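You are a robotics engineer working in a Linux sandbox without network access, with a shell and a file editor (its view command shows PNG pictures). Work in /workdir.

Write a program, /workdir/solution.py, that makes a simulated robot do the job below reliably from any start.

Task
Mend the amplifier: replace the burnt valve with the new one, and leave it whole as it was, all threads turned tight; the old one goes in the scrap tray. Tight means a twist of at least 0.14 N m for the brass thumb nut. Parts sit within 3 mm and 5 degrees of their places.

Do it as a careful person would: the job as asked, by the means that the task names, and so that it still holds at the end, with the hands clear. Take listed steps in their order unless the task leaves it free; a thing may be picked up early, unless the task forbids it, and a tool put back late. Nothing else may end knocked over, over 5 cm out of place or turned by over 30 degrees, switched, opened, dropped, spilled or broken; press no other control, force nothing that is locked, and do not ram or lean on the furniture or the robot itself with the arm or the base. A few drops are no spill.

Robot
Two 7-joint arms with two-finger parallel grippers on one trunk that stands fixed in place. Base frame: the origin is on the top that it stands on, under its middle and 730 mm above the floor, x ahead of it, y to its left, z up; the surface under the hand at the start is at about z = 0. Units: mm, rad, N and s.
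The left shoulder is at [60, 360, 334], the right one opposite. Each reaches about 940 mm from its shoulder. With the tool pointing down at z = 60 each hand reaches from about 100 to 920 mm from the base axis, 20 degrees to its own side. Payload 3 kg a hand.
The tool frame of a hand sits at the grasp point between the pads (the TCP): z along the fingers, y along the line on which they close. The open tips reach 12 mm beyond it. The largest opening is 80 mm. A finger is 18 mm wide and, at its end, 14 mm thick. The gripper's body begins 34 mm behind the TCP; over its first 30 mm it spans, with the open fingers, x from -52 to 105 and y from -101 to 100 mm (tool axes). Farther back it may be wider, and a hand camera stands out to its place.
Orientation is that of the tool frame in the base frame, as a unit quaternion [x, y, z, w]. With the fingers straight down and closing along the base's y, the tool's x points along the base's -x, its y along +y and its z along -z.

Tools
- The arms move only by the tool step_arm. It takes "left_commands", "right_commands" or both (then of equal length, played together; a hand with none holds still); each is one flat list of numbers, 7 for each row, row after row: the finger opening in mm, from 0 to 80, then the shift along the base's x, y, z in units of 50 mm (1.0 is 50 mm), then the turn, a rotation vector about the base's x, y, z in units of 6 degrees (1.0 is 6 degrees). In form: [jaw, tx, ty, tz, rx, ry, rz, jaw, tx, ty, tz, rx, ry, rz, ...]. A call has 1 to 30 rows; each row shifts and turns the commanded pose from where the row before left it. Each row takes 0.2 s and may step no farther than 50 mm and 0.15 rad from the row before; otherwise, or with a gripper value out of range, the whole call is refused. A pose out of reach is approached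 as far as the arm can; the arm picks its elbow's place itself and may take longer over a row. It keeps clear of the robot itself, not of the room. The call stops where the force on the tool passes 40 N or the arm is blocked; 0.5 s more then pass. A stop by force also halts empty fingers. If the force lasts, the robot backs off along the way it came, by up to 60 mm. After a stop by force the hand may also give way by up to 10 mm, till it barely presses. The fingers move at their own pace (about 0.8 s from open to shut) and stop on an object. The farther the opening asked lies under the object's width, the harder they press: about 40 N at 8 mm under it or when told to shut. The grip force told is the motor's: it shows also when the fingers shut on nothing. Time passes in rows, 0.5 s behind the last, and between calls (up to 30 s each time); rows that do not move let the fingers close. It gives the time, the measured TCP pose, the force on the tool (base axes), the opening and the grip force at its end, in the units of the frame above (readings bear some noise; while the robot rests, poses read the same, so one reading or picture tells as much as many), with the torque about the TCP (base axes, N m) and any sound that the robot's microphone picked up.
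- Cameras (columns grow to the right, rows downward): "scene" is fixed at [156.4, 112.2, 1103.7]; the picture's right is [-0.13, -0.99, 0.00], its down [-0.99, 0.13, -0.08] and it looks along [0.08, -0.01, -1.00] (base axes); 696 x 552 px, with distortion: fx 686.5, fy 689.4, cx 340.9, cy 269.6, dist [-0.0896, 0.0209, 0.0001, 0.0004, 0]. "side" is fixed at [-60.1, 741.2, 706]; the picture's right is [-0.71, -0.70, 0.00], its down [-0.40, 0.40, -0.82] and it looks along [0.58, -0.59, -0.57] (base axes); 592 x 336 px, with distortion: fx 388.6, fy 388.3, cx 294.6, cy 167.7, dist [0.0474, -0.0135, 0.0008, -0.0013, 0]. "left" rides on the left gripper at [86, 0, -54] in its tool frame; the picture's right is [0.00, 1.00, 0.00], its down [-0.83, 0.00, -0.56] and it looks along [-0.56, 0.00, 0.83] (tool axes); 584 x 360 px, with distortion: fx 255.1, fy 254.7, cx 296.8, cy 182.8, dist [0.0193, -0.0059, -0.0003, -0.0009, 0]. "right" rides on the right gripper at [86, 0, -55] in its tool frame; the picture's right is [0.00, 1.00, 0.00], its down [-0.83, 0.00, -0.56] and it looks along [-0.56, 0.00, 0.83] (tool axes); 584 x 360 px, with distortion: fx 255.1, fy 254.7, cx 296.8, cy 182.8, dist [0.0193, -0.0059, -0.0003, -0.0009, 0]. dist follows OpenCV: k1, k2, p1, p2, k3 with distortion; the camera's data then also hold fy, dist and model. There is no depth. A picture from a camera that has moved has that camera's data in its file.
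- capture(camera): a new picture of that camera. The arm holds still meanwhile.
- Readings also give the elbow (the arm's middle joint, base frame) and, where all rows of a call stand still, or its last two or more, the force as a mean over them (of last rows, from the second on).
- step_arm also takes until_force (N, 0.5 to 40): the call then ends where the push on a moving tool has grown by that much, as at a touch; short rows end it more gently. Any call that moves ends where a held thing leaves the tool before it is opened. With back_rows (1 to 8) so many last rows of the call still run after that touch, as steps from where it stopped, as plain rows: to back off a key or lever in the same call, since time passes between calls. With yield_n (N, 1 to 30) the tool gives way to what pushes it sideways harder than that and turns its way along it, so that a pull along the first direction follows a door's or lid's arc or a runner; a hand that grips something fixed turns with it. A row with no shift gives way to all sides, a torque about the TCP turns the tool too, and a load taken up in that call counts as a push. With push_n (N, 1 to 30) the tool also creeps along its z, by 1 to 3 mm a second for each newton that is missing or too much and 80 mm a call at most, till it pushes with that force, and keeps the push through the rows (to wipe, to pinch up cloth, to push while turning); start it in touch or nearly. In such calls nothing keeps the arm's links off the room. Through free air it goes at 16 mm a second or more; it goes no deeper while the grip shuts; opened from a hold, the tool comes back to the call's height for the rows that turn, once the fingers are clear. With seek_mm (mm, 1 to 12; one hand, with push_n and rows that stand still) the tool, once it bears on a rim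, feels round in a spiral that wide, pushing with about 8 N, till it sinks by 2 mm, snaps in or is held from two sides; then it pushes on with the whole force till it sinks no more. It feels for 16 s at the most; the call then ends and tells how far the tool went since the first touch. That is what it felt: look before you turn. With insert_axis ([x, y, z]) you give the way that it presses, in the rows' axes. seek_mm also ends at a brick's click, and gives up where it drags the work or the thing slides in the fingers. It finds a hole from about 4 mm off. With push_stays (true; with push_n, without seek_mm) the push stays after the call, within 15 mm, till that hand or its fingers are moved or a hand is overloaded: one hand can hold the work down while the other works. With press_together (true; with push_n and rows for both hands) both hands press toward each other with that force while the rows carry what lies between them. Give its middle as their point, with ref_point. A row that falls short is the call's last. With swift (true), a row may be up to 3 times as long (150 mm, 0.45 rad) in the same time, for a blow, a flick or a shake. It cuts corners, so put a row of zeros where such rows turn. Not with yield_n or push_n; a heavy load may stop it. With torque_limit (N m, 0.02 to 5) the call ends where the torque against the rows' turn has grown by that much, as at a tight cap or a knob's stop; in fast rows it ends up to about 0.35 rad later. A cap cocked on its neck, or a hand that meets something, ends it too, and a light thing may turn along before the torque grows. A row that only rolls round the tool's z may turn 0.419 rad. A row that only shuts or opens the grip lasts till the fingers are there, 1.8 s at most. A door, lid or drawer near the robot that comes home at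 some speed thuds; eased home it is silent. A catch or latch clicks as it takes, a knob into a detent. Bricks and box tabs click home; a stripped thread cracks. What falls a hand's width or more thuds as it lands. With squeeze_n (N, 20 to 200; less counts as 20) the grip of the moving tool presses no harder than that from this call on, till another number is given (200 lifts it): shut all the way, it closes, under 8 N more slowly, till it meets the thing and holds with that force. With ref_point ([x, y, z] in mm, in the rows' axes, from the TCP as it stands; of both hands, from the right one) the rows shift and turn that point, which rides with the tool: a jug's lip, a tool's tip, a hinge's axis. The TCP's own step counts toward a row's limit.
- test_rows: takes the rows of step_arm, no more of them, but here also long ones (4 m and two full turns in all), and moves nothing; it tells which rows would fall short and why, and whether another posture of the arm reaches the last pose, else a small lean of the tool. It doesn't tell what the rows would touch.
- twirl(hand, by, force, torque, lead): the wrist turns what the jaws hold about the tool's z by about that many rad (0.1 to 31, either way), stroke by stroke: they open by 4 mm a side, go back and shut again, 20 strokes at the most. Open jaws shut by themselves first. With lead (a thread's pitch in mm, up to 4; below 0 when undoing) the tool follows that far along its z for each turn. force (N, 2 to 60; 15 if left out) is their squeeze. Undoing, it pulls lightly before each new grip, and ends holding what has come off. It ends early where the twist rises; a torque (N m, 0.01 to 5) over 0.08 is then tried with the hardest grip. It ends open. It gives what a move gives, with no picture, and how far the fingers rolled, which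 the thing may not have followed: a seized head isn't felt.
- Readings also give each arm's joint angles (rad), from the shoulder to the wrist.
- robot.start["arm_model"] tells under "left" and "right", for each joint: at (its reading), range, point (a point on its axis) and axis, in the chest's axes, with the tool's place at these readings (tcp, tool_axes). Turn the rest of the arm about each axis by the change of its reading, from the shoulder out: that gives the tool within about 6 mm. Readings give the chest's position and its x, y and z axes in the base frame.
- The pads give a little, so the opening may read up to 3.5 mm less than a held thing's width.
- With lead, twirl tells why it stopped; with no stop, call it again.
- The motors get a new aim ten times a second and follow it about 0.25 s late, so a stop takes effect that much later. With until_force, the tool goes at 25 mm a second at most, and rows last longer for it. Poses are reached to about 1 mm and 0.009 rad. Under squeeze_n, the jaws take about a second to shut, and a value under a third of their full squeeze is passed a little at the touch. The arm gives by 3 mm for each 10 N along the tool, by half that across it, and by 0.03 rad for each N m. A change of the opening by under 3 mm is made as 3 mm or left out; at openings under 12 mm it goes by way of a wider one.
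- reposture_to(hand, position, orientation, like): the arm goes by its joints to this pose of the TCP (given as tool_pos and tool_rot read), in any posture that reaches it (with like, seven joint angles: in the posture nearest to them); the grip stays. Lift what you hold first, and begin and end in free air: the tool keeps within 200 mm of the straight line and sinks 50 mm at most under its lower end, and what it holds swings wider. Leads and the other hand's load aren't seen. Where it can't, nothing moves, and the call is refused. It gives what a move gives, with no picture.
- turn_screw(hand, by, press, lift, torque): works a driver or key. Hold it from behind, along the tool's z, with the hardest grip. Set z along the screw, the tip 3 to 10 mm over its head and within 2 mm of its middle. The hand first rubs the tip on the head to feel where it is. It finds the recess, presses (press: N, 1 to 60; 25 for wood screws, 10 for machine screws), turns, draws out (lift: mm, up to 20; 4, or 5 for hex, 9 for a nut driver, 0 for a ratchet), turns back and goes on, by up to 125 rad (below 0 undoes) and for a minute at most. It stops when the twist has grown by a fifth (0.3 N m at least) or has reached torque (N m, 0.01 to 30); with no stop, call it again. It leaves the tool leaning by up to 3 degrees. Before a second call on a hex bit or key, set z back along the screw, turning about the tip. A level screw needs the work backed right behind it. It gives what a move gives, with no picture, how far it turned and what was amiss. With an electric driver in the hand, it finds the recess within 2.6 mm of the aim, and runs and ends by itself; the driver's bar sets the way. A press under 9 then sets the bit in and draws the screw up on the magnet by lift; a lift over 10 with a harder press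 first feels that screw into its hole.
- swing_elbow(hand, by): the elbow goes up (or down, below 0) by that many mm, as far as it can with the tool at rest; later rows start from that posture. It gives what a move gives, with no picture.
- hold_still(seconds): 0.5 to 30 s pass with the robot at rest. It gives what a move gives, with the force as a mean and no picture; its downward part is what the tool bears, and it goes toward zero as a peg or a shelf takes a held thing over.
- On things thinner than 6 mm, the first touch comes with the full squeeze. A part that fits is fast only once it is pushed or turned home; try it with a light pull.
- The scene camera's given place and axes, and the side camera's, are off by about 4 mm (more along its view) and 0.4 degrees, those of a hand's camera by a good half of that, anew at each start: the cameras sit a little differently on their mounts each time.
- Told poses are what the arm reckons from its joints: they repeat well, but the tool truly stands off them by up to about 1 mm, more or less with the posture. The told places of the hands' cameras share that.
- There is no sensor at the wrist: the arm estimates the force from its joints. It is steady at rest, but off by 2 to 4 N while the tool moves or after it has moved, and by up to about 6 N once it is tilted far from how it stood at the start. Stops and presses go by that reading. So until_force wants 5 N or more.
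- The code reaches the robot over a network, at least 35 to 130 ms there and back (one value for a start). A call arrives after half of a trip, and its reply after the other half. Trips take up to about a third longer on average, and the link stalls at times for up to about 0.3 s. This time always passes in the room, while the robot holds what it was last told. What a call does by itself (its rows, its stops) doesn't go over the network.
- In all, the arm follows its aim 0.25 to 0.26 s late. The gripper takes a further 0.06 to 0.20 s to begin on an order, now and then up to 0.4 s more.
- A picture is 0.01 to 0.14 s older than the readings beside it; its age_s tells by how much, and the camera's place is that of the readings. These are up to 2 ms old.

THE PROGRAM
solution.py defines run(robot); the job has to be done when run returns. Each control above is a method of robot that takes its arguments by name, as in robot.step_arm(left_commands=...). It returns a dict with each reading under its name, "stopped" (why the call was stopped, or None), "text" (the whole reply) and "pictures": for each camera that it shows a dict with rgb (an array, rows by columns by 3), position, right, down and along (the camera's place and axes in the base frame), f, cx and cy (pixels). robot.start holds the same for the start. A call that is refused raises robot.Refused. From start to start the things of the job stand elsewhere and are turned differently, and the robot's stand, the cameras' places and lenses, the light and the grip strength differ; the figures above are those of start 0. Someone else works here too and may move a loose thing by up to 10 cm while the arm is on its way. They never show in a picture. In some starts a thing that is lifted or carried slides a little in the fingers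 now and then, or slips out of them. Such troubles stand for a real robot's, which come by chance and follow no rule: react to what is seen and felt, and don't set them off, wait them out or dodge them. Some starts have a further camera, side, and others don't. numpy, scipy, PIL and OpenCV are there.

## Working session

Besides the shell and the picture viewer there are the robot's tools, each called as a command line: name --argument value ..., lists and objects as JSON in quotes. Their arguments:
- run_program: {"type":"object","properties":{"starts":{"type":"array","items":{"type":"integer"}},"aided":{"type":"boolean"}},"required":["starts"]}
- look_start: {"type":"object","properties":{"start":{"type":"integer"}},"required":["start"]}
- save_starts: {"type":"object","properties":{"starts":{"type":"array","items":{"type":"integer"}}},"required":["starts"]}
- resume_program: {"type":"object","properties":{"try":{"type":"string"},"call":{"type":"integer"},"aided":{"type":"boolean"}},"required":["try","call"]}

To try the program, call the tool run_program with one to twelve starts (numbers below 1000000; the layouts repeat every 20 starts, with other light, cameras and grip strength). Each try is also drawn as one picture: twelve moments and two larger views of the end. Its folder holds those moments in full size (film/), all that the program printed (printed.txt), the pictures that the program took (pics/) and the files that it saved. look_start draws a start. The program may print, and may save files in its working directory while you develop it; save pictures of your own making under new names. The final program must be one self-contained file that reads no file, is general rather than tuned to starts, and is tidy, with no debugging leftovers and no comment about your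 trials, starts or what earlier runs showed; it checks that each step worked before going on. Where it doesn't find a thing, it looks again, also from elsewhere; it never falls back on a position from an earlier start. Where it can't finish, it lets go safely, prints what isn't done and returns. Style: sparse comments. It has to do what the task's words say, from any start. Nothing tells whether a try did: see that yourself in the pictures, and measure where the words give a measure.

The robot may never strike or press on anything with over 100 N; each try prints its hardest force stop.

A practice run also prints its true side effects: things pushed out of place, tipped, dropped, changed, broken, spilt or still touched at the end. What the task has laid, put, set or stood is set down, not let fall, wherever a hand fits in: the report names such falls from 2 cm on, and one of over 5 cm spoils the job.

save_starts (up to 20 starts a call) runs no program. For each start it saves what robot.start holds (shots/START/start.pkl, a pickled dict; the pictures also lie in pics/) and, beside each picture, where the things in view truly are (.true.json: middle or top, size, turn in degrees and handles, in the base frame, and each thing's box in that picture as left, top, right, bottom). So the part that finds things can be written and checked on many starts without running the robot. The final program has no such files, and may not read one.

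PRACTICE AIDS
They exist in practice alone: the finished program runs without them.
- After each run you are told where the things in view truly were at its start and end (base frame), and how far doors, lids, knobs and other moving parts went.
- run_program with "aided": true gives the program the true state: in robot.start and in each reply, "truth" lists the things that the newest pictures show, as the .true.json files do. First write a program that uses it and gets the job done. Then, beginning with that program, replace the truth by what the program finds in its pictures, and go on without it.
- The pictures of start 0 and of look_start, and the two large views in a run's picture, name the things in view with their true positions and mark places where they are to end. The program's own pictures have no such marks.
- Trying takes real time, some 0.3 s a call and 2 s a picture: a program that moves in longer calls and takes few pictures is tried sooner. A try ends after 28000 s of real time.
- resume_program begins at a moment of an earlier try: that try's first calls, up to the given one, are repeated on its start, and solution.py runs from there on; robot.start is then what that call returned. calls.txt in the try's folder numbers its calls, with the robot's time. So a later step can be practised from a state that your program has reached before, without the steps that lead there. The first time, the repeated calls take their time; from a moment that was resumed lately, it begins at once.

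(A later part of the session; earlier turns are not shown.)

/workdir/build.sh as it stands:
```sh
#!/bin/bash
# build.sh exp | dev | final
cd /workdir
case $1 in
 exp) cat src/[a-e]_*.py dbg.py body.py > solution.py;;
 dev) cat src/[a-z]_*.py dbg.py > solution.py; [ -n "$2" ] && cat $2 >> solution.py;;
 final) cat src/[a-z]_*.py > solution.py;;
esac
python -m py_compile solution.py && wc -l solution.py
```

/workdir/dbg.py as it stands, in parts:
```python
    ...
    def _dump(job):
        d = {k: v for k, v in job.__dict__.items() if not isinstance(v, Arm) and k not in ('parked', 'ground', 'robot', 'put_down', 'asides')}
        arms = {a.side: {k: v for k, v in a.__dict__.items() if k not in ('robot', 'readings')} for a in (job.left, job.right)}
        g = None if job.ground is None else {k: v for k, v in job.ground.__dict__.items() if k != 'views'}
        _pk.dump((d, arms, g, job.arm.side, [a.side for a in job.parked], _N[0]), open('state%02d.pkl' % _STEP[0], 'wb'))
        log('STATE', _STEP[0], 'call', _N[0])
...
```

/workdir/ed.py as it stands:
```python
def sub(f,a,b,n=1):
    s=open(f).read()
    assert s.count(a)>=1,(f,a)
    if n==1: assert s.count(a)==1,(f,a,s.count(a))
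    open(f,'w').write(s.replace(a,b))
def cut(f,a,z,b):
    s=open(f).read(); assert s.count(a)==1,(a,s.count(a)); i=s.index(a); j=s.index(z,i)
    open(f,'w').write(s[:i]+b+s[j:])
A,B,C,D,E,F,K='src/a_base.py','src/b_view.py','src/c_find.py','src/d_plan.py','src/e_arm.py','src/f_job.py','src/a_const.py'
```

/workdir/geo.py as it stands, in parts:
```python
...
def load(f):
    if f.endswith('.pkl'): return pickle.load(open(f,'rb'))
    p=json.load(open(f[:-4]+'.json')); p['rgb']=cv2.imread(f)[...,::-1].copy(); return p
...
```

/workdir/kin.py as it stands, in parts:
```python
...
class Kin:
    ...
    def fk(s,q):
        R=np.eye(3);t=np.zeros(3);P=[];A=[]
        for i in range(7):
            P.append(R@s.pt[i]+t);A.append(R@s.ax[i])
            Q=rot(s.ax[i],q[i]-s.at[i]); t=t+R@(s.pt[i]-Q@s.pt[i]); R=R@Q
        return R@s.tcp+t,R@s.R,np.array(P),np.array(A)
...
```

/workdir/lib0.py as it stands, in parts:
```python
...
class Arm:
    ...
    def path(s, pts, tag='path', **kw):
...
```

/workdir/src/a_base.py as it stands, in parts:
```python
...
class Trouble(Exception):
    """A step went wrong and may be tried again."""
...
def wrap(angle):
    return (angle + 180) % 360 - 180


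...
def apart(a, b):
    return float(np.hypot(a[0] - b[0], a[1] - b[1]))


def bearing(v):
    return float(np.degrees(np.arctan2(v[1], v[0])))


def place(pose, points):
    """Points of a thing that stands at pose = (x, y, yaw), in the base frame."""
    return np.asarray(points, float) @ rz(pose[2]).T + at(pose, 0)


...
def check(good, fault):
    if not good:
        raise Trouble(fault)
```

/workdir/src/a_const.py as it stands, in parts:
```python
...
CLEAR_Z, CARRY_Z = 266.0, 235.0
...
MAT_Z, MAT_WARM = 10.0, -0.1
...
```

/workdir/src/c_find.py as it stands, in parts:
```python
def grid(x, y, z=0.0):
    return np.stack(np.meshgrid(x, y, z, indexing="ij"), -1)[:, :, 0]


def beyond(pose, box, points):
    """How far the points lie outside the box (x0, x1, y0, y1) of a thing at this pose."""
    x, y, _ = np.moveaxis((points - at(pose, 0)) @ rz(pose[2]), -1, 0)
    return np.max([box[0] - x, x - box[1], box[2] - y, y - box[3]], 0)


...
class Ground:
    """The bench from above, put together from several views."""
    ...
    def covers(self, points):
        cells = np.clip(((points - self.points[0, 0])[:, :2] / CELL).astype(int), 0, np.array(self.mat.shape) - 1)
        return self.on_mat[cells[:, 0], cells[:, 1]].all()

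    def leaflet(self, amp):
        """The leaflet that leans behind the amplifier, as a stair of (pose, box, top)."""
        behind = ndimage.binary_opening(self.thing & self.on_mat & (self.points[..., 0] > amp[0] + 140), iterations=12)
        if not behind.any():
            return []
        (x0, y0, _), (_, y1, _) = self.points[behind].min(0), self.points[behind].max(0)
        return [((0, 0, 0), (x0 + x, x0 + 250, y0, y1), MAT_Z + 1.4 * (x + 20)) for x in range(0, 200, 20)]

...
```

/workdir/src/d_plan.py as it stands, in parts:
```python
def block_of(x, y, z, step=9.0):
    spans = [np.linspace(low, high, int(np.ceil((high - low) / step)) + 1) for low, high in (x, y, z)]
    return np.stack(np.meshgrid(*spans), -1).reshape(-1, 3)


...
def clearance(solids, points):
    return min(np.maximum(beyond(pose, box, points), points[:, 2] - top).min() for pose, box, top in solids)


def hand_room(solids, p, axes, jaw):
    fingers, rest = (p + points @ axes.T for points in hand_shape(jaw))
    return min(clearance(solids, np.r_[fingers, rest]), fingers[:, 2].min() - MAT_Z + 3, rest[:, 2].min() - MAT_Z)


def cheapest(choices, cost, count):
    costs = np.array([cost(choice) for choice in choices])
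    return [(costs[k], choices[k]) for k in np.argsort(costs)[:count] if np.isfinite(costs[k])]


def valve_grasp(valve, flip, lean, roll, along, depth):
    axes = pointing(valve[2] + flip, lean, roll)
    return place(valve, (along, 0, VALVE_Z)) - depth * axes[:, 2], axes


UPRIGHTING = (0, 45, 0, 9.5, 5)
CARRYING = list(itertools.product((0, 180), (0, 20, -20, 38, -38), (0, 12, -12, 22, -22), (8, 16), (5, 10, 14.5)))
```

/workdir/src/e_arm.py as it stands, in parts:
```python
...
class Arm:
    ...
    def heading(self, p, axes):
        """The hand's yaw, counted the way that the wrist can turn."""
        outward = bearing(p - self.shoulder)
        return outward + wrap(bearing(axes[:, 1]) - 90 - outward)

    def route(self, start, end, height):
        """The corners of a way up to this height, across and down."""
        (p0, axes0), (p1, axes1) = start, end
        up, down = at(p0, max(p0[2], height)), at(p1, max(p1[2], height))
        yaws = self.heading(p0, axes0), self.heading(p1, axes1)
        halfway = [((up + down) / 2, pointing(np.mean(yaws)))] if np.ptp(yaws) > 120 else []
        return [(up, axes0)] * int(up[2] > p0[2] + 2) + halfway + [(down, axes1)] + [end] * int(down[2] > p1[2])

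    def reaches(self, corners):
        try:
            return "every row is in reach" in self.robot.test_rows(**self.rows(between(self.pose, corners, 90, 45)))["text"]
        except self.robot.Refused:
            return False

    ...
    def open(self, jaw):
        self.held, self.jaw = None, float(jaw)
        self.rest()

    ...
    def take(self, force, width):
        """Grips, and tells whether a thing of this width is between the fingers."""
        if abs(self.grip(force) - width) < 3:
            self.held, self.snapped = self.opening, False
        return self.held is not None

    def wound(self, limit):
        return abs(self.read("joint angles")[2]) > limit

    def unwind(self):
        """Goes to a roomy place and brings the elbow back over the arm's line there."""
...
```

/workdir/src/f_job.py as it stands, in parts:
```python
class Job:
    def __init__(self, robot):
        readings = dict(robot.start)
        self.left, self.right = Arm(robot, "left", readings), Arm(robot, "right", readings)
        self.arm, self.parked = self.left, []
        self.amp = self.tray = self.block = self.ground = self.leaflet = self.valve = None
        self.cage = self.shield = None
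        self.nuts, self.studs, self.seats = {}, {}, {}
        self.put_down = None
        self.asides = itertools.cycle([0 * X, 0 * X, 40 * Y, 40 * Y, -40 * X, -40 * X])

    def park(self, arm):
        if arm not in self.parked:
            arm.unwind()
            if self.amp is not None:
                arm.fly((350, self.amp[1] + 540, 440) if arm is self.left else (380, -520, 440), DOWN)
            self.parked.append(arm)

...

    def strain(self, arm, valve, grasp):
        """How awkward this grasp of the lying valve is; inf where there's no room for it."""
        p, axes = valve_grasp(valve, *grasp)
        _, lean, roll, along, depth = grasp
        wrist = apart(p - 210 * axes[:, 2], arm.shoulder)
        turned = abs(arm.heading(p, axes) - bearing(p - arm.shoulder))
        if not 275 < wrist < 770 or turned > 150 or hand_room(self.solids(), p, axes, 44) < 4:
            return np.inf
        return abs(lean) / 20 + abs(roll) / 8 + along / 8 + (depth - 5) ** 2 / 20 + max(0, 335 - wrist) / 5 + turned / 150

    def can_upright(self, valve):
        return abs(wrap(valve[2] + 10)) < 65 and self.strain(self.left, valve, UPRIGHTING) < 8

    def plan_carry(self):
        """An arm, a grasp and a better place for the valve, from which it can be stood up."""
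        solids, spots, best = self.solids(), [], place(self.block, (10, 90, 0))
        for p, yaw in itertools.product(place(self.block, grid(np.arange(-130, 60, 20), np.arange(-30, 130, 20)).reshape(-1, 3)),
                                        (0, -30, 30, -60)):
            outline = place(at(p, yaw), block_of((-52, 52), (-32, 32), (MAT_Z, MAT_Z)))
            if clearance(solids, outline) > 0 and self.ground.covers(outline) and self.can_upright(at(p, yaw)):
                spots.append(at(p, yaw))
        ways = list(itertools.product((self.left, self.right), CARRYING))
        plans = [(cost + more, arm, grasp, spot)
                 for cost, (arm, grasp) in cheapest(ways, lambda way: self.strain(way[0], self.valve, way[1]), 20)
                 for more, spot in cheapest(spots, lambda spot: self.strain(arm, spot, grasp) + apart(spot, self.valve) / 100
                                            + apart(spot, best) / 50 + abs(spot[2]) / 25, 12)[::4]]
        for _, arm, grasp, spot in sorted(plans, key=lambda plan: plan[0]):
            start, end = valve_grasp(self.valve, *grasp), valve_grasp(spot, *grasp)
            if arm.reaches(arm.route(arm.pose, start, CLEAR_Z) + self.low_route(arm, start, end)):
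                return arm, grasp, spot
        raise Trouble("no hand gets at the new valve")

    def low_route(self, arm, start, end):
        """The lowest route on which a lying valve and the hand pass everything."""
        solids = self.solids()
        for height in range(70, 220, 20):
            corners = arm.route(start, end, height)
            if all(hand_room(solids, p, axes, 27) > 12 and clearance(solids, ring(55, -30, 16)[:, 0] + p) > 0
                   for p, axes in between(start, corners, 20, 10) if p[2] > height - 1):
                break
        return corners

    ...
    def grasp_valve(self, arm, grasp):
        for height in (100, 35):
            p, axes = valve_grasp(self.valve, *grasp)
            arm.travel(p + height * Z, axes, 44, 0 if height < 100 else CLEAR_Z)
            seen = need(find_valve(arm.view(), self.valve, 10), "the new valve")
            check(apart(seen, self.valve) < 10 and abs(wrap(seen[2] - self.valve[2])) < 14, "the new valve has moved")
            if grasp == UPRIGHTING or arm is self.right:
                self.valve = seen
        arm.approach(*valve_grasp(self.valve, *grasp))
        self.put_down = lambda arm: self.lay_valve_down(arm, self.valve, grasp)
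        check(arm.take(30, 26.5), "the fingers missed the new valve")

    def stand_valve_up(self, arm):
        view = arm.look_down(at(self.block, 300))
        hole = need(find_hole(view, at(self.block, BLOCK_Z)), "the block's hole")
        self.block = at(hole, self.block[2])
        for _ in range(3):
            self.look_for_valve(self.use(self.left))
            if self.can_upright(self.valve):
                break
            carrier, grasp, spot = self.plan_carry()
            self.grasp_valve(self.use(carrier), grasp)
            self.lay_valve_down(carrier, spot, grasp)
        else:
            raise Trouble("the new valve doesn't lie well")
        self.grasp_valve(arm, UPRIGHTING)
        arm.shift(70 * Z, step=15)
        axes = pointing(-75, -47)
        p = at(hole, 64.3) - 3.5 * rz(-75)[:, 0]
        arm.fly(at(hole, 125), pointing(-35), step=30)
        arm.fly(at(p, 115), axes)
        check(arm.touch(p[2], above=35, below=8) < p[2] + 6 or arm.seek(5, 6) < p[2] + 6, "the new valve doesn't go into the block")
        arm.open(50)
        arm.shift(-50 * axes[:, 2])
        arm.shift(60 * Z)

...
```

View /workdir/v/m.png

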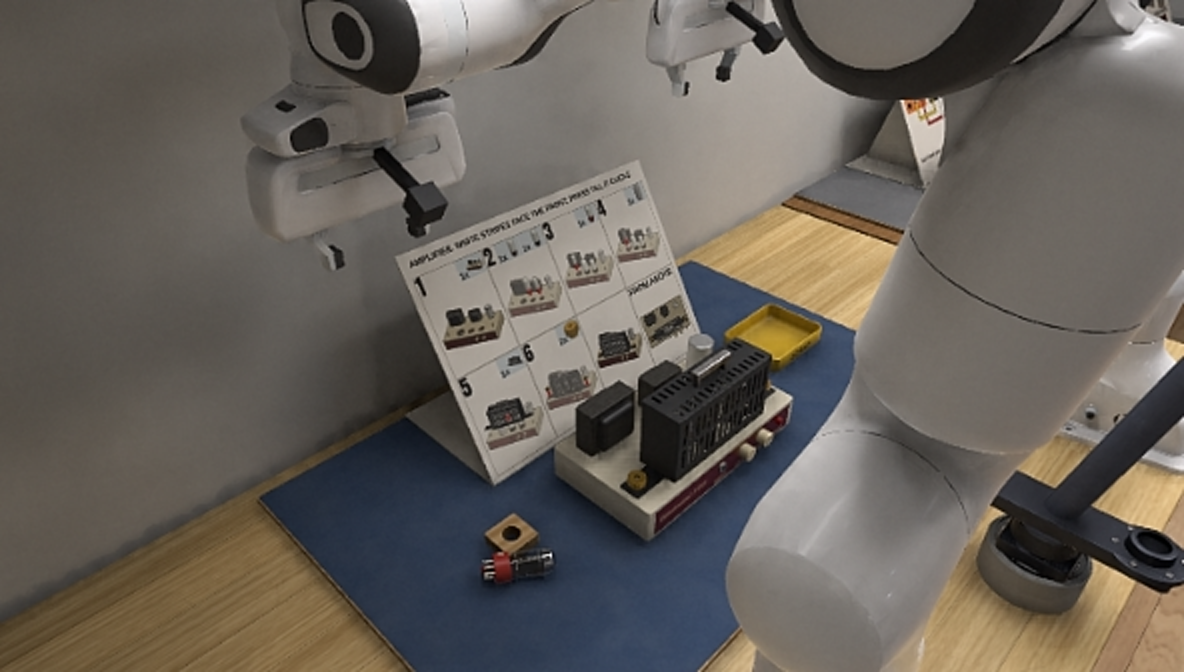

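```bash
cd /workdir && awk '/^[0-9]+ /{n=$1} n>=232&&n<=282' runs/037_start8/log.txt | grep -v "PIC\|  =\|TRUTH" | sed -E 's/ F \[.*j / j /; s/\{[^}]*\}//; s/ +/ /g' | cut -c1-150; grep "= leaflet" runs/037_start8/log.txt | cut -c1-200; python - <<'EOF'
import pickle
S=pickle.load(open('/workdir/shots/0/start.pkl','rb'))
print(S['arm_model']['left'])
EOF
```

```text
232 335.4 l stand_valve_up/lay_valve_down/open at [482.4 344.5 39.2] j [ 0.89 0.5 -0.6 2.48 2.13 0.17 -1.72] 
233 336.4 l fit_new_valve/stand_valve_up/lay_valve_down at [482. 345.1 98.9] j [ 0.81 0.25 -0.52 2.59 1.73 0.01 -1.4 ] 
234 340.6 l look_down/travel/fly at [483.6 345. 265.5] j [ 2.29 0.66 -2.16 2.74 0.92 0.63 -0.6 ] 
235 342.7 l look_down/travel/fly at [440.5 225.9 376.8] j [ 2.02 0.36 -1.9 2.02 0.35 1.86 -0.01] 
237 345.1 l look_down/travel/fly at [514.3 332.4 266.8] j [ 1.17 0.42 -1.24 1.99 0.31 1.63 -0.24] 
238 346.1 l look_down/travel/fly at [514. 333.6 206.8] j [ 1.1 0.53 -1.15 2.04 0.4 1.52 -0.29] 
241 350.5 l grasp_valve/travel/fly at [514.2 333.6 265.9] j [ 1.18 0.43 -1.24 1.99 0.32 1.63 -0.24] 
242 352.7 l grasp_valve/travel/fly at [482.1 333.2 266.7] j [ 2.33 0.66 -2.16 2.74 0.88 0.61 -0.47] 
243 354.9 l grasp_valve/travel/fly at [482.2 334. 129.8] j [ 1.09 0.09 -0.89 2.83 0.49 -0.07 -0.2 ] 
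245 356.6 l grasp_valve/travel/fly at [481.6 333.2 64.5] j [ 0.28 0.31 -0.18 2.8 0.02 -0.31 0.16] 
247 358.7 l stand_valve_up/grasp_valve/approach at [482. 334.1 29.8] j [ 0.24 0.45 -0.15 2.76 -0.01 -0.41 0.19] 
248 360.2 l grasp_valve/take/grip at [481.9 334.1 29.9] j [ 0.24 0.45 -0.15 2.76 -0.01 -0.41 0.19] 
249 361.7 l stand_valve_up/lay_valve_down/fly at [481.6 334. 70.1] j [ 0.28 0.29 -0.18 2.81 0.02 -0.29 0.16] 
250 362.5 l stand_valve_up/lay_valve_down/fly at [482.7 344.7 69.8] j [ 0.17 0.29 -0.15 2.81 -0.1 -0.3 0.13] 
251 363.3 l stand_valve_up/lay_valve_down/fly at [482.3 344.6 54.1] j [ 0.16 0.36 -0.14 2.79 -0.1 -0.35 0.14] 
252 364.1 l lay_valve_down/g/touch at [482.2 344.6 54.2] j [ 0.16 0.35 -0.14 2.79 -0.1 -0.35 0.14] 
253 365.9 l lay_valve_down/g/touch at [482.3 345.2 31.8] j [ 0.15 0.45 -0.13 2.76 -0.1 -0.41 0.14] ['stopped in row 6 (left hand): the force on the to
254 366.6 l lay_valve_down/g/touch at [482.8 345.2 31.7] j [ 0.15 0.45 -0.13 2.76 -0.1 -0.41 0.14] 
255 367.4 l lay_valve_down/g/touch at [482.8 345.2 31.8] j [ 0.15 0.45 -0.13 2.76 -0.1 -0.41 0.14] 
256 368.6 l stand_valve_up/lay_valve_down/open at [482.8 345.2 31.7] j [ 0.15 0.45 -0.13 2.76 -0.1 -0.41 0.14] 
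257 369.5 l fit_new_valve/stand_valve_up/lay_valve_down at [482.8 345.3 92.5] j [ 0.18 0.2 -0.16 2.83 -0.09 -0.23 0.12] 
258 371.4 l look_down/travel/fly at [482.4 345.1 266.2] j [ 0.48 -0.46 -0.51 2.79 -0.5 0.45 0.39] 
259 373.6 l look_down/travel/fly at [440.5 225.2 376.7] j [ 0.74 -0.11 -0.46 2.04 0.11 1.77 0.29] 
261 375.1 l look_down/travel/fly at [514.3 342.2 265.6] j [ 0.57 0.2 -0.57 2. 0.09 1.58 -0.05] 
262 376.1 l look_down/travel/fly at [514.3 340.7 207.2] j [ 0.61 0.29 -0.6 2.05 0.15 1.45 -0.09] 
264 377.2 l grasp_valve/travel/fly at [514.1 341. 265.9] j [ 0.61 0.19 -0.61 2. 0.1 1.57 -0.05] 
265 378.3 l grasp_valve/travel/fly at [489. 343.2 266. ] j [ 0.58 0.27 -0.6 1.95 0.12 1.76 -0.07] 
266 379.7 l grasp_valve/travel/fly at [488.9 343.6 128.5] j [ 0.55 0.51 -0.56 2.02 0.23 1.49 -0.16] 
268 380.8 l grasp_valve/travel/fly at [488.2 343.3 63.3] j [ 0.51 0.65 -0.5 2. 0.29 1.38 -0.19] 
270 382.8 l stand_valve_up/grasp_valve/approach at [487.4 343.8 27.7] j [ 0.52 0.73 -0.49 1.99 0.3 1.32 -0.23] ['the left forearm leant on something, 
271 384.4 l grasp_valve/take/grip at [487.4 343.9 28.2] j [ 0.52 0.73 -0.49 1.99 0.3 1.32 -0.23] 
272 386.0 l attempt/fit_new_valve/stand_valve_up at [486.9 344.1 98.4] j [ 0.55 0.57 -0.53 2.02 0.23 1.43 -0.2 ] 
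273 388.1 l fit_new_valve/stand_valve_up/fly at [426.9 274.5 124.8] j [ 0.71 -0.07 -0.5 2.81 -0.09 0.39 -0.31] 
274 390.6 l fit_new_valve/stand_valve_up/fly at [426.1 278.5 115.1] j [ 1.16 0.09 -1.16 2.76 1.53 0.87 -2.67] 
275 391.4 l stand_valve_up/g/touch at [426.2 278. 98.7] j [ 1.12 0.22 -1.11 2.74 1.62 0.97 -2.72] 
276 393.7 l stand_valve_up/g/touch at [426.6 278.7 65.2] j [ 1.01 0.41 -0.99 2.7 1.74 1.1 -2.8 ] ['stopped in row 9 (left hand): the force on the tool
277 394.7 l fit_new_valve/stand_valve_up/open at [425.2 278.6 65.1] j [ 1.02 0.41 -0.99 2.71 1.74 1.1 -2.8 ] 
278 395.6 l attempt/fit_new_valve/stand_valve_up at [416.2 313.2 98.5] j [ 1.05 0.21 -1.16 2.76 1.52 1. -2.75] 
279 396.7 l attempt/fit_new_valve/stand_valve_up at [416.3 313.2 159.3] j [ 0.93 -0.32 -1.08 2.85 1.06 0.62 -2.4 ] 
280 398.1 l unwind/travel/fly at [416.3 314.2 265.3] j [ 0.51 -0.63 -0.7 2.88 0.64 0.74 -1.89] 
281 401.1 l unwind/travel/fly at [479.8 359.5 400.4] j [-0.14 -0.44 0.12 2.34 0.06 1.24 -0.05] 
282 403.3 l look_down/travel/fly at [433. 23.8 336.6] j [0.15 0.18 0.48 1.84 0.26 1.63 0.6 ] 
   = leaflet [((0, 0, 0), (np.float64(506.0), np.float64(756.0), np.float <- ['[352.  22.   0.]']
{'at': [-0.09652, -0.17244, -0.00262, 2.18323, -0.00087, 1.13028, -0.10018], 'range': [[-2.86234, 2.86234], [-1.72788, 1.72788], [-2.86234, 2.86234], [0.10472, 3.03687], [-2.86234, 2.86234], [-0.57596, 3.12414], [-3.64774, 2.07694]], 'point': [[60.0, 360.0, 0.0], [60.0, 360.0, 0.0], [6.0, 354.8, 311.3], [86.9, 362.8, 325.5], [467.6, 400.6, 236.6], [467.6, 400.6, 236.6], [555.2, 409.3, 129.6]], 'axis': [[0.0, 0.0, -1.0], [-0.0963, 0.9954, 0.0], [0.1708, 0.0165, -0.9852], [-0.0989, 0.9951, -0.0005], [-0.9003, -0.0893, 0.4259], [-0.0986, 0.9951, 0.0003], [-0.0004, -0.0004, 1.0]], 'slides': [False, False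, False, False, False, False, False], 'tcp': [555.3, 409.4, 29.6], 'tool_axes': [[-1.0, 0.0015, -0.0004], [0.0015, 1.0, 0.0004], [0.0004, 0.0004, -1.0]]}
```

```bash
cd /workdir && cat > /tmp/e.py <<'EOF'
from ed import *
sub(D,"CARRYING = list(itertools.product((0, 180), (0, 20, -20, 38, -38), (0, 12, -12, 22, -22), (8, 16), (5, 10, 14.5)))",
"CARRYING = list(itertools.product((0, 180), (0, 20, -20, 38, -38), (0, 12, -12, 22, -22), (8, 17, -18), (5, 9, 12.5)))")
sub(D,"UPRIGHTING = (0, 45","# Grasps of the lying valve: (flip, lean, roll, place along the valve, height of the TCP over its axis).\nUPRIGHTING = (0, 45")
sub(C,"(x0 + x, x0 + 250, y0, y1)","(x0 + x, x0 + 250, y0 - 50, y1 + 50)")
sub(C,'''as a stair of (pose, box, top)."""''','''as a stair of (pose, box, top) with room for the forearm."""''')
cut(F,"    def strain(self","    def low_route(",'''    def strain(self, arm, valve, grasp):
        """How awkward this grasp of the lying valve is; inf where there's no room for it."""
        p, axes = valve_grasp(valve, *grasp)
        _, lean, roll, along, depth = grasp
        wrist = apart(p - 210 * axes[:, 2], arm.shoulder)
        turned = abs(arm.heading(p, axes) - bearing(p - arm.shoulder))
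        if not 270 < wrist < 795 or turned > 150 or hand_room(self.solids(), p, axes, 44) < 4:
            return np.inf
        cramped = max(0, 335 - wrist) / 10 + max(0, wrist - 740) / 30
        return abs(lean) / 20 + abs(roll) / 8 + abs(along) / 8 + (depth - 5) ** 2 / 10 + cramped + turned / 150

    def can_upright(self, valve):
        return abs(wrap(valve[2] + 10)) < 65 and self.strain(self.left, valve, UPRIGHTING) < 6

    def good_spots(self):
        """Poses around the block in which the valve can be stood up, even if it rolls a little."""
        solids, spots = self.solids(), []
        for p in place(self.block, grid(np.arange(-130, 60, 20), np.arange(-30, 150, 20)).reshape(-1, 3)):
            for spot in (at(p, yaw) for yaw in (0, -30, 30, -60)):
                outline = place(spot, block_of((-52, 52), (-32, 32), (MAT_Z, MAT_Z)))
                if (clearance(solids, outline) > 0 and self.ground.covers(outline)
                        and all(self.can_upright(spot + error) for error in ((5, -7, -5), (-5, -7, 5)))):
                    spots.append(spot)
        return spots

    def plan_carry(self):
        """An arm, a grasp and a better place for the valve, from which it can be stood up."""
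        self.park(self.left)
        spots, best = self.good_spots(), place(self.block, (10, 95, 0))

        def cost(way):
            return self.strain(way[0], self.valve, way[1]) + 1.5 * self.carries.count((way[0], way[1][0]))

        plans = [(first + second, arm, grasp, spot)
                 for first, (arm, grasp) in cheapest(list(itertools.product((self.left, self.right), CARRYING)), cost, 40)
                 for second, spot in cheapest(spots, lambda spot: self.strain(arm, spot, grasp) / 2 + apart(spot, best) / 80
                                              + abs(spot[2]) / 40, 21)[::5]]
        for _, arm, grasp, spot in sorted(plans, key=lambda plan: plan[0]):
            start, end = valve_grasp(self.valve, *grasp), valve_grasp(spot, *grasp)
            if arm.reaches(arm.route(arm.pose, start, CLEAR_Z) + self.low_route(arm, start, end)):
                self.carries.append((arm, grasp[0]))
                return arm, grasp, spot
        raise Trouble("no hand gets at the new valve")

''')
sub(F,"        self.put_down = None\n        self.asides","        self.put_down, self.carries = None, []\n        self.asides")
sub(F,'''        check(arm.take(30, 26.5), "the fingers missed the new valve")

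    def stand_valve_up''','''        check(arm.take(30, 26.5 if grasp[3] > 0 else 31), "the fingers missed the new valve")

    def stand_valve_up''')
sub(F,'''        self.grasp_valve(arm, UPRIGHTING)
''','''        if arm.wound(0.2):
            arm.unwind()
        self.grasp_valve(arm, UPRIGHTING)
''')
sub('dbg.py',"'put_down', 'asides')","'put_down', 'asides', 'carries')")
EOF
python /tmp/e.py; cat > /tmp/plan.py <<'EOF'
from dev import *
import time,collections
class R:
    start=pickle.load(open('/workdir/shots/0/start.pkl','rb'))
def job_of(run):
    job=Job(R)
    d,arms,g,side,parked,n=pickle.load(open(f'/workdir/runs/{run}/state06.pkl','rb'))
    job.__dict__.update(d); job.ground=Ground.__new__(Ground); job.ground.__dict__.update(g)
    job.leaflet=job.ground.leaflet(job.amp)
    return job
if __name__=='__main__':
  for run in ('037_start6','037_start1','037_start18'):
    job=job_of(run); t=time.time(); sp=job.good_spots(); print(run,len(sp),time.time()-t)
    for yaw in (0,-30,30,-60): print(yaw,[(int(s[0]),int(s[1]-job.amp[1])) for s in sp if s[2]==yaw])
EOF
cp /tmp/plan.py plan.py; python plan.py
```

```text
037_start6 83 0.5351693630218506
0 [(294, 278), (294, 298), (294, 318), (294, 338), (294, 358), (294, 378), (314, 278), (314, 298), (314, 318), (314, 338), (314, 358), (314, 378), (334, 278), (334, 298), (334, 318), (334, 338), (334, 358), (334, 378), (354, 318), (354, 338), (354, 358), (354, 378), (374, 338), (374, 358), (374, 378), (394, 338), (394, 358), (394, 378)]
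-30 [(294, 318), (294, 338), (294, 358), (314, 318), (314, 338), (314, 358), (334, 318), (334, 338), (334, 358), (354, 318), (354, 338), (354, 358), (374, 338), (374, 358)]
30 [(294, 258), (294, 278), (294, 298), (294, 318), (294, 338), (294, 358), (314, 258), (314, 278), (314, 298), (314, 318), (314, 338), (314, 358), (334, 258), (334, 278), (334, 298), (334, 318), (334, 338), (334, 358), (354, 278), (354, 298), (354, 318), (354, 338), (354, 358), (374, 338), (374, 358), (394, 338), (394, 358), (414, 358), (434, 358), (454, 358), (474, 358)]
-60 [(294, 298), (294, 318), (294, 338), (314, 318), (314, 338), (334, 318), (334, 338), (354, 318), (354, 338), (374, 338)]
037_start1 88 0.7585597038269043
0 [(294, 280), (294, 300), (294, 320), (294, 340), (294, 360), (294, 380), (314, 280), (314, 300), (314, 320), (314, 340), (314, 360), (314, 380), (334, 280), (334, 300), (334, 320), (334, 340), (334, 360), (334, 380), (354, 320), (354, 340), (354, 360), (354, 380), (374, 320), (374, 340), (374, 360), (374, 380), (394, 340), (394, 360), (394, 380)]
-30 [(294, 320), (294, 340), (294, 360), (314, 320), (314, 340), (314, 360), (334, 320), (334, 340), (334, 360), (354, 320), (354, 340), (354, 360), (374, 340), (374, 360)]
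30 [(294, 240), (294, 260), (294, 280), (294, 300), (294, 320), (294, 340), (294, 360), (314, 240), (314, 260), (314, 280), (314, 300), (314, 320), (314, 340), (314, 360), (334, 240), (334, 260), (334, 280), (334, 300), (334, 320), (334, 340), (334, 360), (354, 280), (354, 300), (354, 320), (354, 340), (354, 360), (374, 340), (374, 360), (394, 340), (394, 360), (414, 360), (434, 360), (454, 360), (474, 360)]
-60 [(294, 300), (294, 320), (294, 340), (314, 320), (314, 340), (334, 320), (334, 340), (354, 320), (354, 340), (374, 320), (374, 340)]
037_start18 80 0.675044059753418
0 [(296, 277), (296, 297), (296, 317), (296, 337), (296, 357), (296, 377), (316, 277), (316, 297), (316, 317), (316, 337), (316, 357), (316, 377), (336, 277), (336, 297), (336, 317), (336, 337), (336, 357), (336, 377), (356, 317), (356, 337), (356, 357), (356, 377), (376, 337), (376, 357), (376, 377), (396, 357), (396, 377)]
-30 [(296, 317), (296, 337), (296, 357), (316, 317), (316, 337), (316, 357), (336, 317), (336, 337), (336, 357), (356, 317), (356, 337), (356, 357), (376, 337), (376, 357)]
30 [(296, 257), (296, 277), (296, 297), (296, 317), (296, 337), (296, 357), (316, 257), (316, 277), (316, 297), (316, 317), (316, 337), (316, 357), (336, 257), (336, 277), (336, 297), (336, 317), (336, 337), (336, 357), (356, 277), (356, 297), (356, 317), (356, 337), (356, 357), (376, 337), (376, 357), (396, 337), (396, 357), (416, 357), (436, 357), (456, 357), (476, 357)]
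-60 [(296, 297), (296, 317), (316, 317), (316, 337), (336, 317), (336, 337), (356, 317), (356, 337)]
```

```bash
cd /workdir && cat > /tmp/k.py <<'EOF'
import sys; sys.path.insert(0,'/workdir')
from kin import *
np.set_printoptions(precision=0,suppress=True,linewidth=200)
K=Kin('left')
cases=[(125,[0.8,0.89,-1.01,2.12,0.5,1.42,-0.63],'hit'),(125,[0.74,0.89,-0.94,2.11,0.5,1.35,-0.61],'hit'),(75,[-2.17,-0.96,2.06,2.13,0.61,1.49,-0.64],'hit'),(25,[0.52,0.73,-0.49,1.99,0.3,1.32,-0.23],'hit'),
(25,[0.51,0.65,-0.5,2.,0.29,1.38,-0.19],'free'),(75,[-0.07,0.58,-0.04,2.14,-0.05,1.2,-0.06],'free'),(75,[0.31,0.63,-0.4,2.14,0.16,1.22,-0.24],'free'),(25,[-0.08,0.52,-0.01,2.27,0.3,1.12,0.14],'free'),(125,[0.05,0.46,-0.06,2.4,-0.83,0.93,-0.33],'free'),(75,[-0.07,0.48,0.17,2.36,-0.82,1.04,-0.24],'free')]
u=np.linspace(0,1,60)
for y0,q,w in cases:
    p,R,P,A=K.fk(q)
    L=np.array([(507+193*t,y0+s,10+266*t) for t in u for s in np.linspace(-210,210,60)])
    W=P[5]; out=[]
    for sg in (1,-1):
        pts=np.array([W+sg*85*A[5]+t*A[4] for t in (0,40,80)])
        d=np.linalg.norm(L[:,None]-pts,axis=2); i=np.unravel_index(d.argmin(),d.shape); out.append((int(d.min()),L[i[0]]-[0,y0,0]))
    print(w,'tcp',p-[0,y0,0],'W',W-[0,y0,0],'elbow',P[3]-[0,y0,0],np.round(A[5]*100),out)
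EOF
python /tmp/k.py; python - <<'EOF'
import json
for t in json.load(open('/workdir/shots/8/pics/000_side.true.json')):
    if 'leaflet' in t['name'] or 'board' in t['name']: print(t)
EOF
```

```text
hit tcp [441. 340.  69.] W [542. 290. 264.] elbow [300.  88. 499.] [-42.  80.  42.] [(226, array([644., 210., 199.])), (71, array([635., 210., 186.]))]
hit tcp [446. 343.  47.] W [541. 293. 245.] elbow [309.  98. 495.] [-42.  81.  40.] [(220, array([635., 210., 186.])), (63, array([625., 210., 172.]))]
hit tcp [443. 340.  70.] W [542. 286. 265.] elbow [279.  94. 483.] [-41.  80.  43.] [(223, array([644., 210., 199.])), (71, array([635., 210., 186.]))]
hit tcp [487. 320.  28.] W [572. 295. 235.] elbow [309. 237. 521.] [-12.  98.  17.] [(194, array([638., 210., 190.])), (62, array([631., 210., 181.]))]
free tcp [490. 319.  63.] W [575. 303. 271.] elbow [297. 248. 542.] [-15.  98.  13.] [(210, array([654., 210., 213.])), (81, array([654., 210., 213.]))]
free tcp [449. 340.  28.] W [532. 336. 237.] elbow [301. 305. 553.] [ -6. 100.   4.] [(242, array([625., 210., 172.])), (114, array([625., 210., 172.]))]
free tcp [445. 338.  28.] W [533. 318. 234.] elbow [306. 240. 545.] [-16.  97.  16.] [(230, array([625., 210., 172.])), (94, array([621., 210., 168.]))]
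free tcp [426. 325.  27.] W [497. 374. 235.] elbow [288. 354. 567.] [-36.  93. -10.] [(291, array([595., 210., 132.])), (147, array([625., 210., 172.]))]
free tcp [441. 328.  29.] W [460. 239. 235.] elbow [274. 229. 581.] [71. 67. 22.] [(158, array([628., 210., 177.])), (207, array([569., 182.,  96.]))]
free tcp [445. 328.  30.] W [471. 244. 237.] elbow [278. 286. 577.] [75. 64. 17.] [(148, array([631., 210., 181.])), (206, array([572., 189., 100.]))]Traceback (most recent call last):
  File "<stdin>", line 3, in <module>
TypeError: string indices must be integers, not 'str'
```

```bash
cd /workdir && cat > /tmp/e.py <<'EOF'
from ed import *
sub(C,"(x0 + x, x0 + 250, y0 - 50, y1 + 50)","(x0 + x, x0 + 250, y0, y1)")
sub(C,'''as a stair of (pose, box, top) with room for the forearm."""''','''as a stair of (pose, box, top)."""''')
sub(F,'''        return abs(wrap(valve[2] + 10)) < 65 and self.strain(self.left, valve, UPRIGHTING) < 6
''','''        forearm = place(valve, [(100, -85, 235)])
        return (abs(wrap(valve[2] + 10)) < 65 and clearance(self.leaflet, forearm) > 120
                and self.strain(self.left, valve, UPRIGHTING) < 6)
''')
sub(D,"    return min(np.maximum(beyond(pose, box, points), points[:, 2] - top).min() for pose, box, top in solids)",
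"    return min((np.maximum(beyond(pose, box, points), points[:, 2] - top).min() for pose, box, top in solids), default=np.inf)")
EOF
python /tmp/e.py; python plan.py | head -5; cat > /tmp/k.py <<'EOF'
import sys; sys.path.insert(0,'/workdir')
from plan import *
rng=np.random.default_rng(0)
for run in ('037_start1',):
    job=job_of(run); y0=job.amp[1]; res=collections.Counter(); n=0
    while n<150:
        v=np.array([rng.uniform(215,480),y0+rng.uniform(30,370),rng.uniform(-180,180)])
        out=place(v,block_of((-42,33),(-16,16),(MAT_Z,MAT_Z),5))
        if clearance(job.solids(),out)<1: continue
        n+=1
        if job.can_upright(v): res['direct']+=1; continue
        ways=list(itertools.product((job.left,job.right),CARRYING))
        c=cheapest(ways,lambda w:job.strain(w[0],v,w[1]),400)
        if not c: res['none']+=1; print('none',v-[0,y0,0]); continue
        k=(c[0][1][0].side,c[0][1][1][4],c[0][1][1][3]); res[k]+=1
        if c[0][0]>7: print(v-[0,y0,0],round(c[0][0],1),c[0][1][0].side,c[0][1][1],len(c))
    print(res)
EOF
time python /tmp/k.py
```

```text
037_start6 60 0.8513762950897217
0 [(294, 278), (294, 298), (294, 318), (294, 338), (294, 358), (294, 378), (314, 278), (314, 298), (314, 318), (314, 338), (314, 358), (314, 378), (334, 278), (334, 298), (334, 318), (334, 338), (334, 358), (334, 378)]
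-30 [(294, 318), (294, 338), (294, 358), (314, 318), (314, 338), (314, 358), (334, 318), (334, 338), (334, 358), (354, 318), (354, 338), (354, 358), (374, 338), (374, 358), (394, 338), (394, 358)]
30 [(294, 258), (294, 278), (294, 298), (294, 318), (294, 338), (294, 358), (314, 258), (314, 278), (314, 298), (314, 318), (314, 338), (314, 358)]
-60 [(294, 298), (294, 318), (294, 338), (314, 318), (314, 338), (334, 318), (334, 338), (354, 318), (354, 338), (374, 318), (374, 338), (394, 338), (414, 338), (434, 338)]
none [446.48 190.58 148.54]
none [429.16 196.21 175.93]
[311.01 171.93  14.91] 8.0 right (180, 38, 12, -18, 9) 4
none [438.6  174.2  172.69]
none [473.11 201.25  91.24]
none [ 352.76  175.09 -165.38]
none [405.07 194.73 179.82]
none [453.49 182.27 -33.62]
none [415.32 178.05 173.8 ]
none [405.33 165.48  -0.36]
Counter({('right', 5, 8): 78, ('left', 5, 8): 31, 'direct': 13, 'none': 9, ('right', 9, 8): 7, ('right', 5, -18): 4, ('left', 5, -18): 2, ('right', 5, 17): 2, ('right', 9, -18): 1, ('left', 5, 17): 1, ('left', 9, 8): 1, ('right', 9, 17): 1})
real	1m48.011s
user	1m47.923s
sys	0m0.056s
```

```bash
cd /workdir && sed -i 's/clearance(self.leaflet, forearm) > 120/clearance(self.leaflet, forearm) > 58/' src/f_job.py && python plan.py | head -5 && ./build.sh dev
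```

```text
037_start6 105 1.0110623836517334
0 [(294, 278), (294, 298), (294, 318), (294, 338), (294, 358), (294, 378), (314, 278), (314, 298), (314, 318), (314, 338), (314, 358), (314, 378), (334, 278), (334, 298), (334, 318), (334, 338), (334, 358), (334, 378), (354, 318), (354, 338), (354, 358), (354, 378), (374, 318), (374, 338), (374, 358), (374, 378), (394, 338), (394, 358), (394, 378), (414, 338), (414, 358), (414, 378), (434, 338), (434, 358), (434, 378), (454, 378), (474, 378)]
-30 [(294, 318), (294, 338), (294, 358), (314, 318), (314, 338), (314, 358), (334, 318), (334, 338), (334, 358), (354, 318), (354, 338), (354, 358), (374, 338), (374, 358), (394, 338), (394, 358)]
30 [(294, 258), (294, 278), (294, 298), (294, 318), (294, 338), (294, 358), (314, 258), (314, 278), (314, 298), (314, 318), (314, 338), (314, 358), (334, 258), (334, 278), (334, 298), (334, 318), (334, 338), (334, 358), (354, 278), (354, 298), (354, 318), (354, 338), (354, 358), (374, 318), (374, 338), (374, 358), (394, 318), (394, 338), (394, 358), (414, 318), (414, 338), (414, 358), (434, 338), (434, 358), (454, 338), (454, 358), (474, 338), (474, 358)]
-60 [(294, 298), (294, 318), (294, 338), (314, 318), (314, 338), (334, 318), (334, 338), (354, 318), (354, 338), (374, 318), (374, 338), (394, 338), (414, 338), (434, 338)]
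1371 solution.py
```

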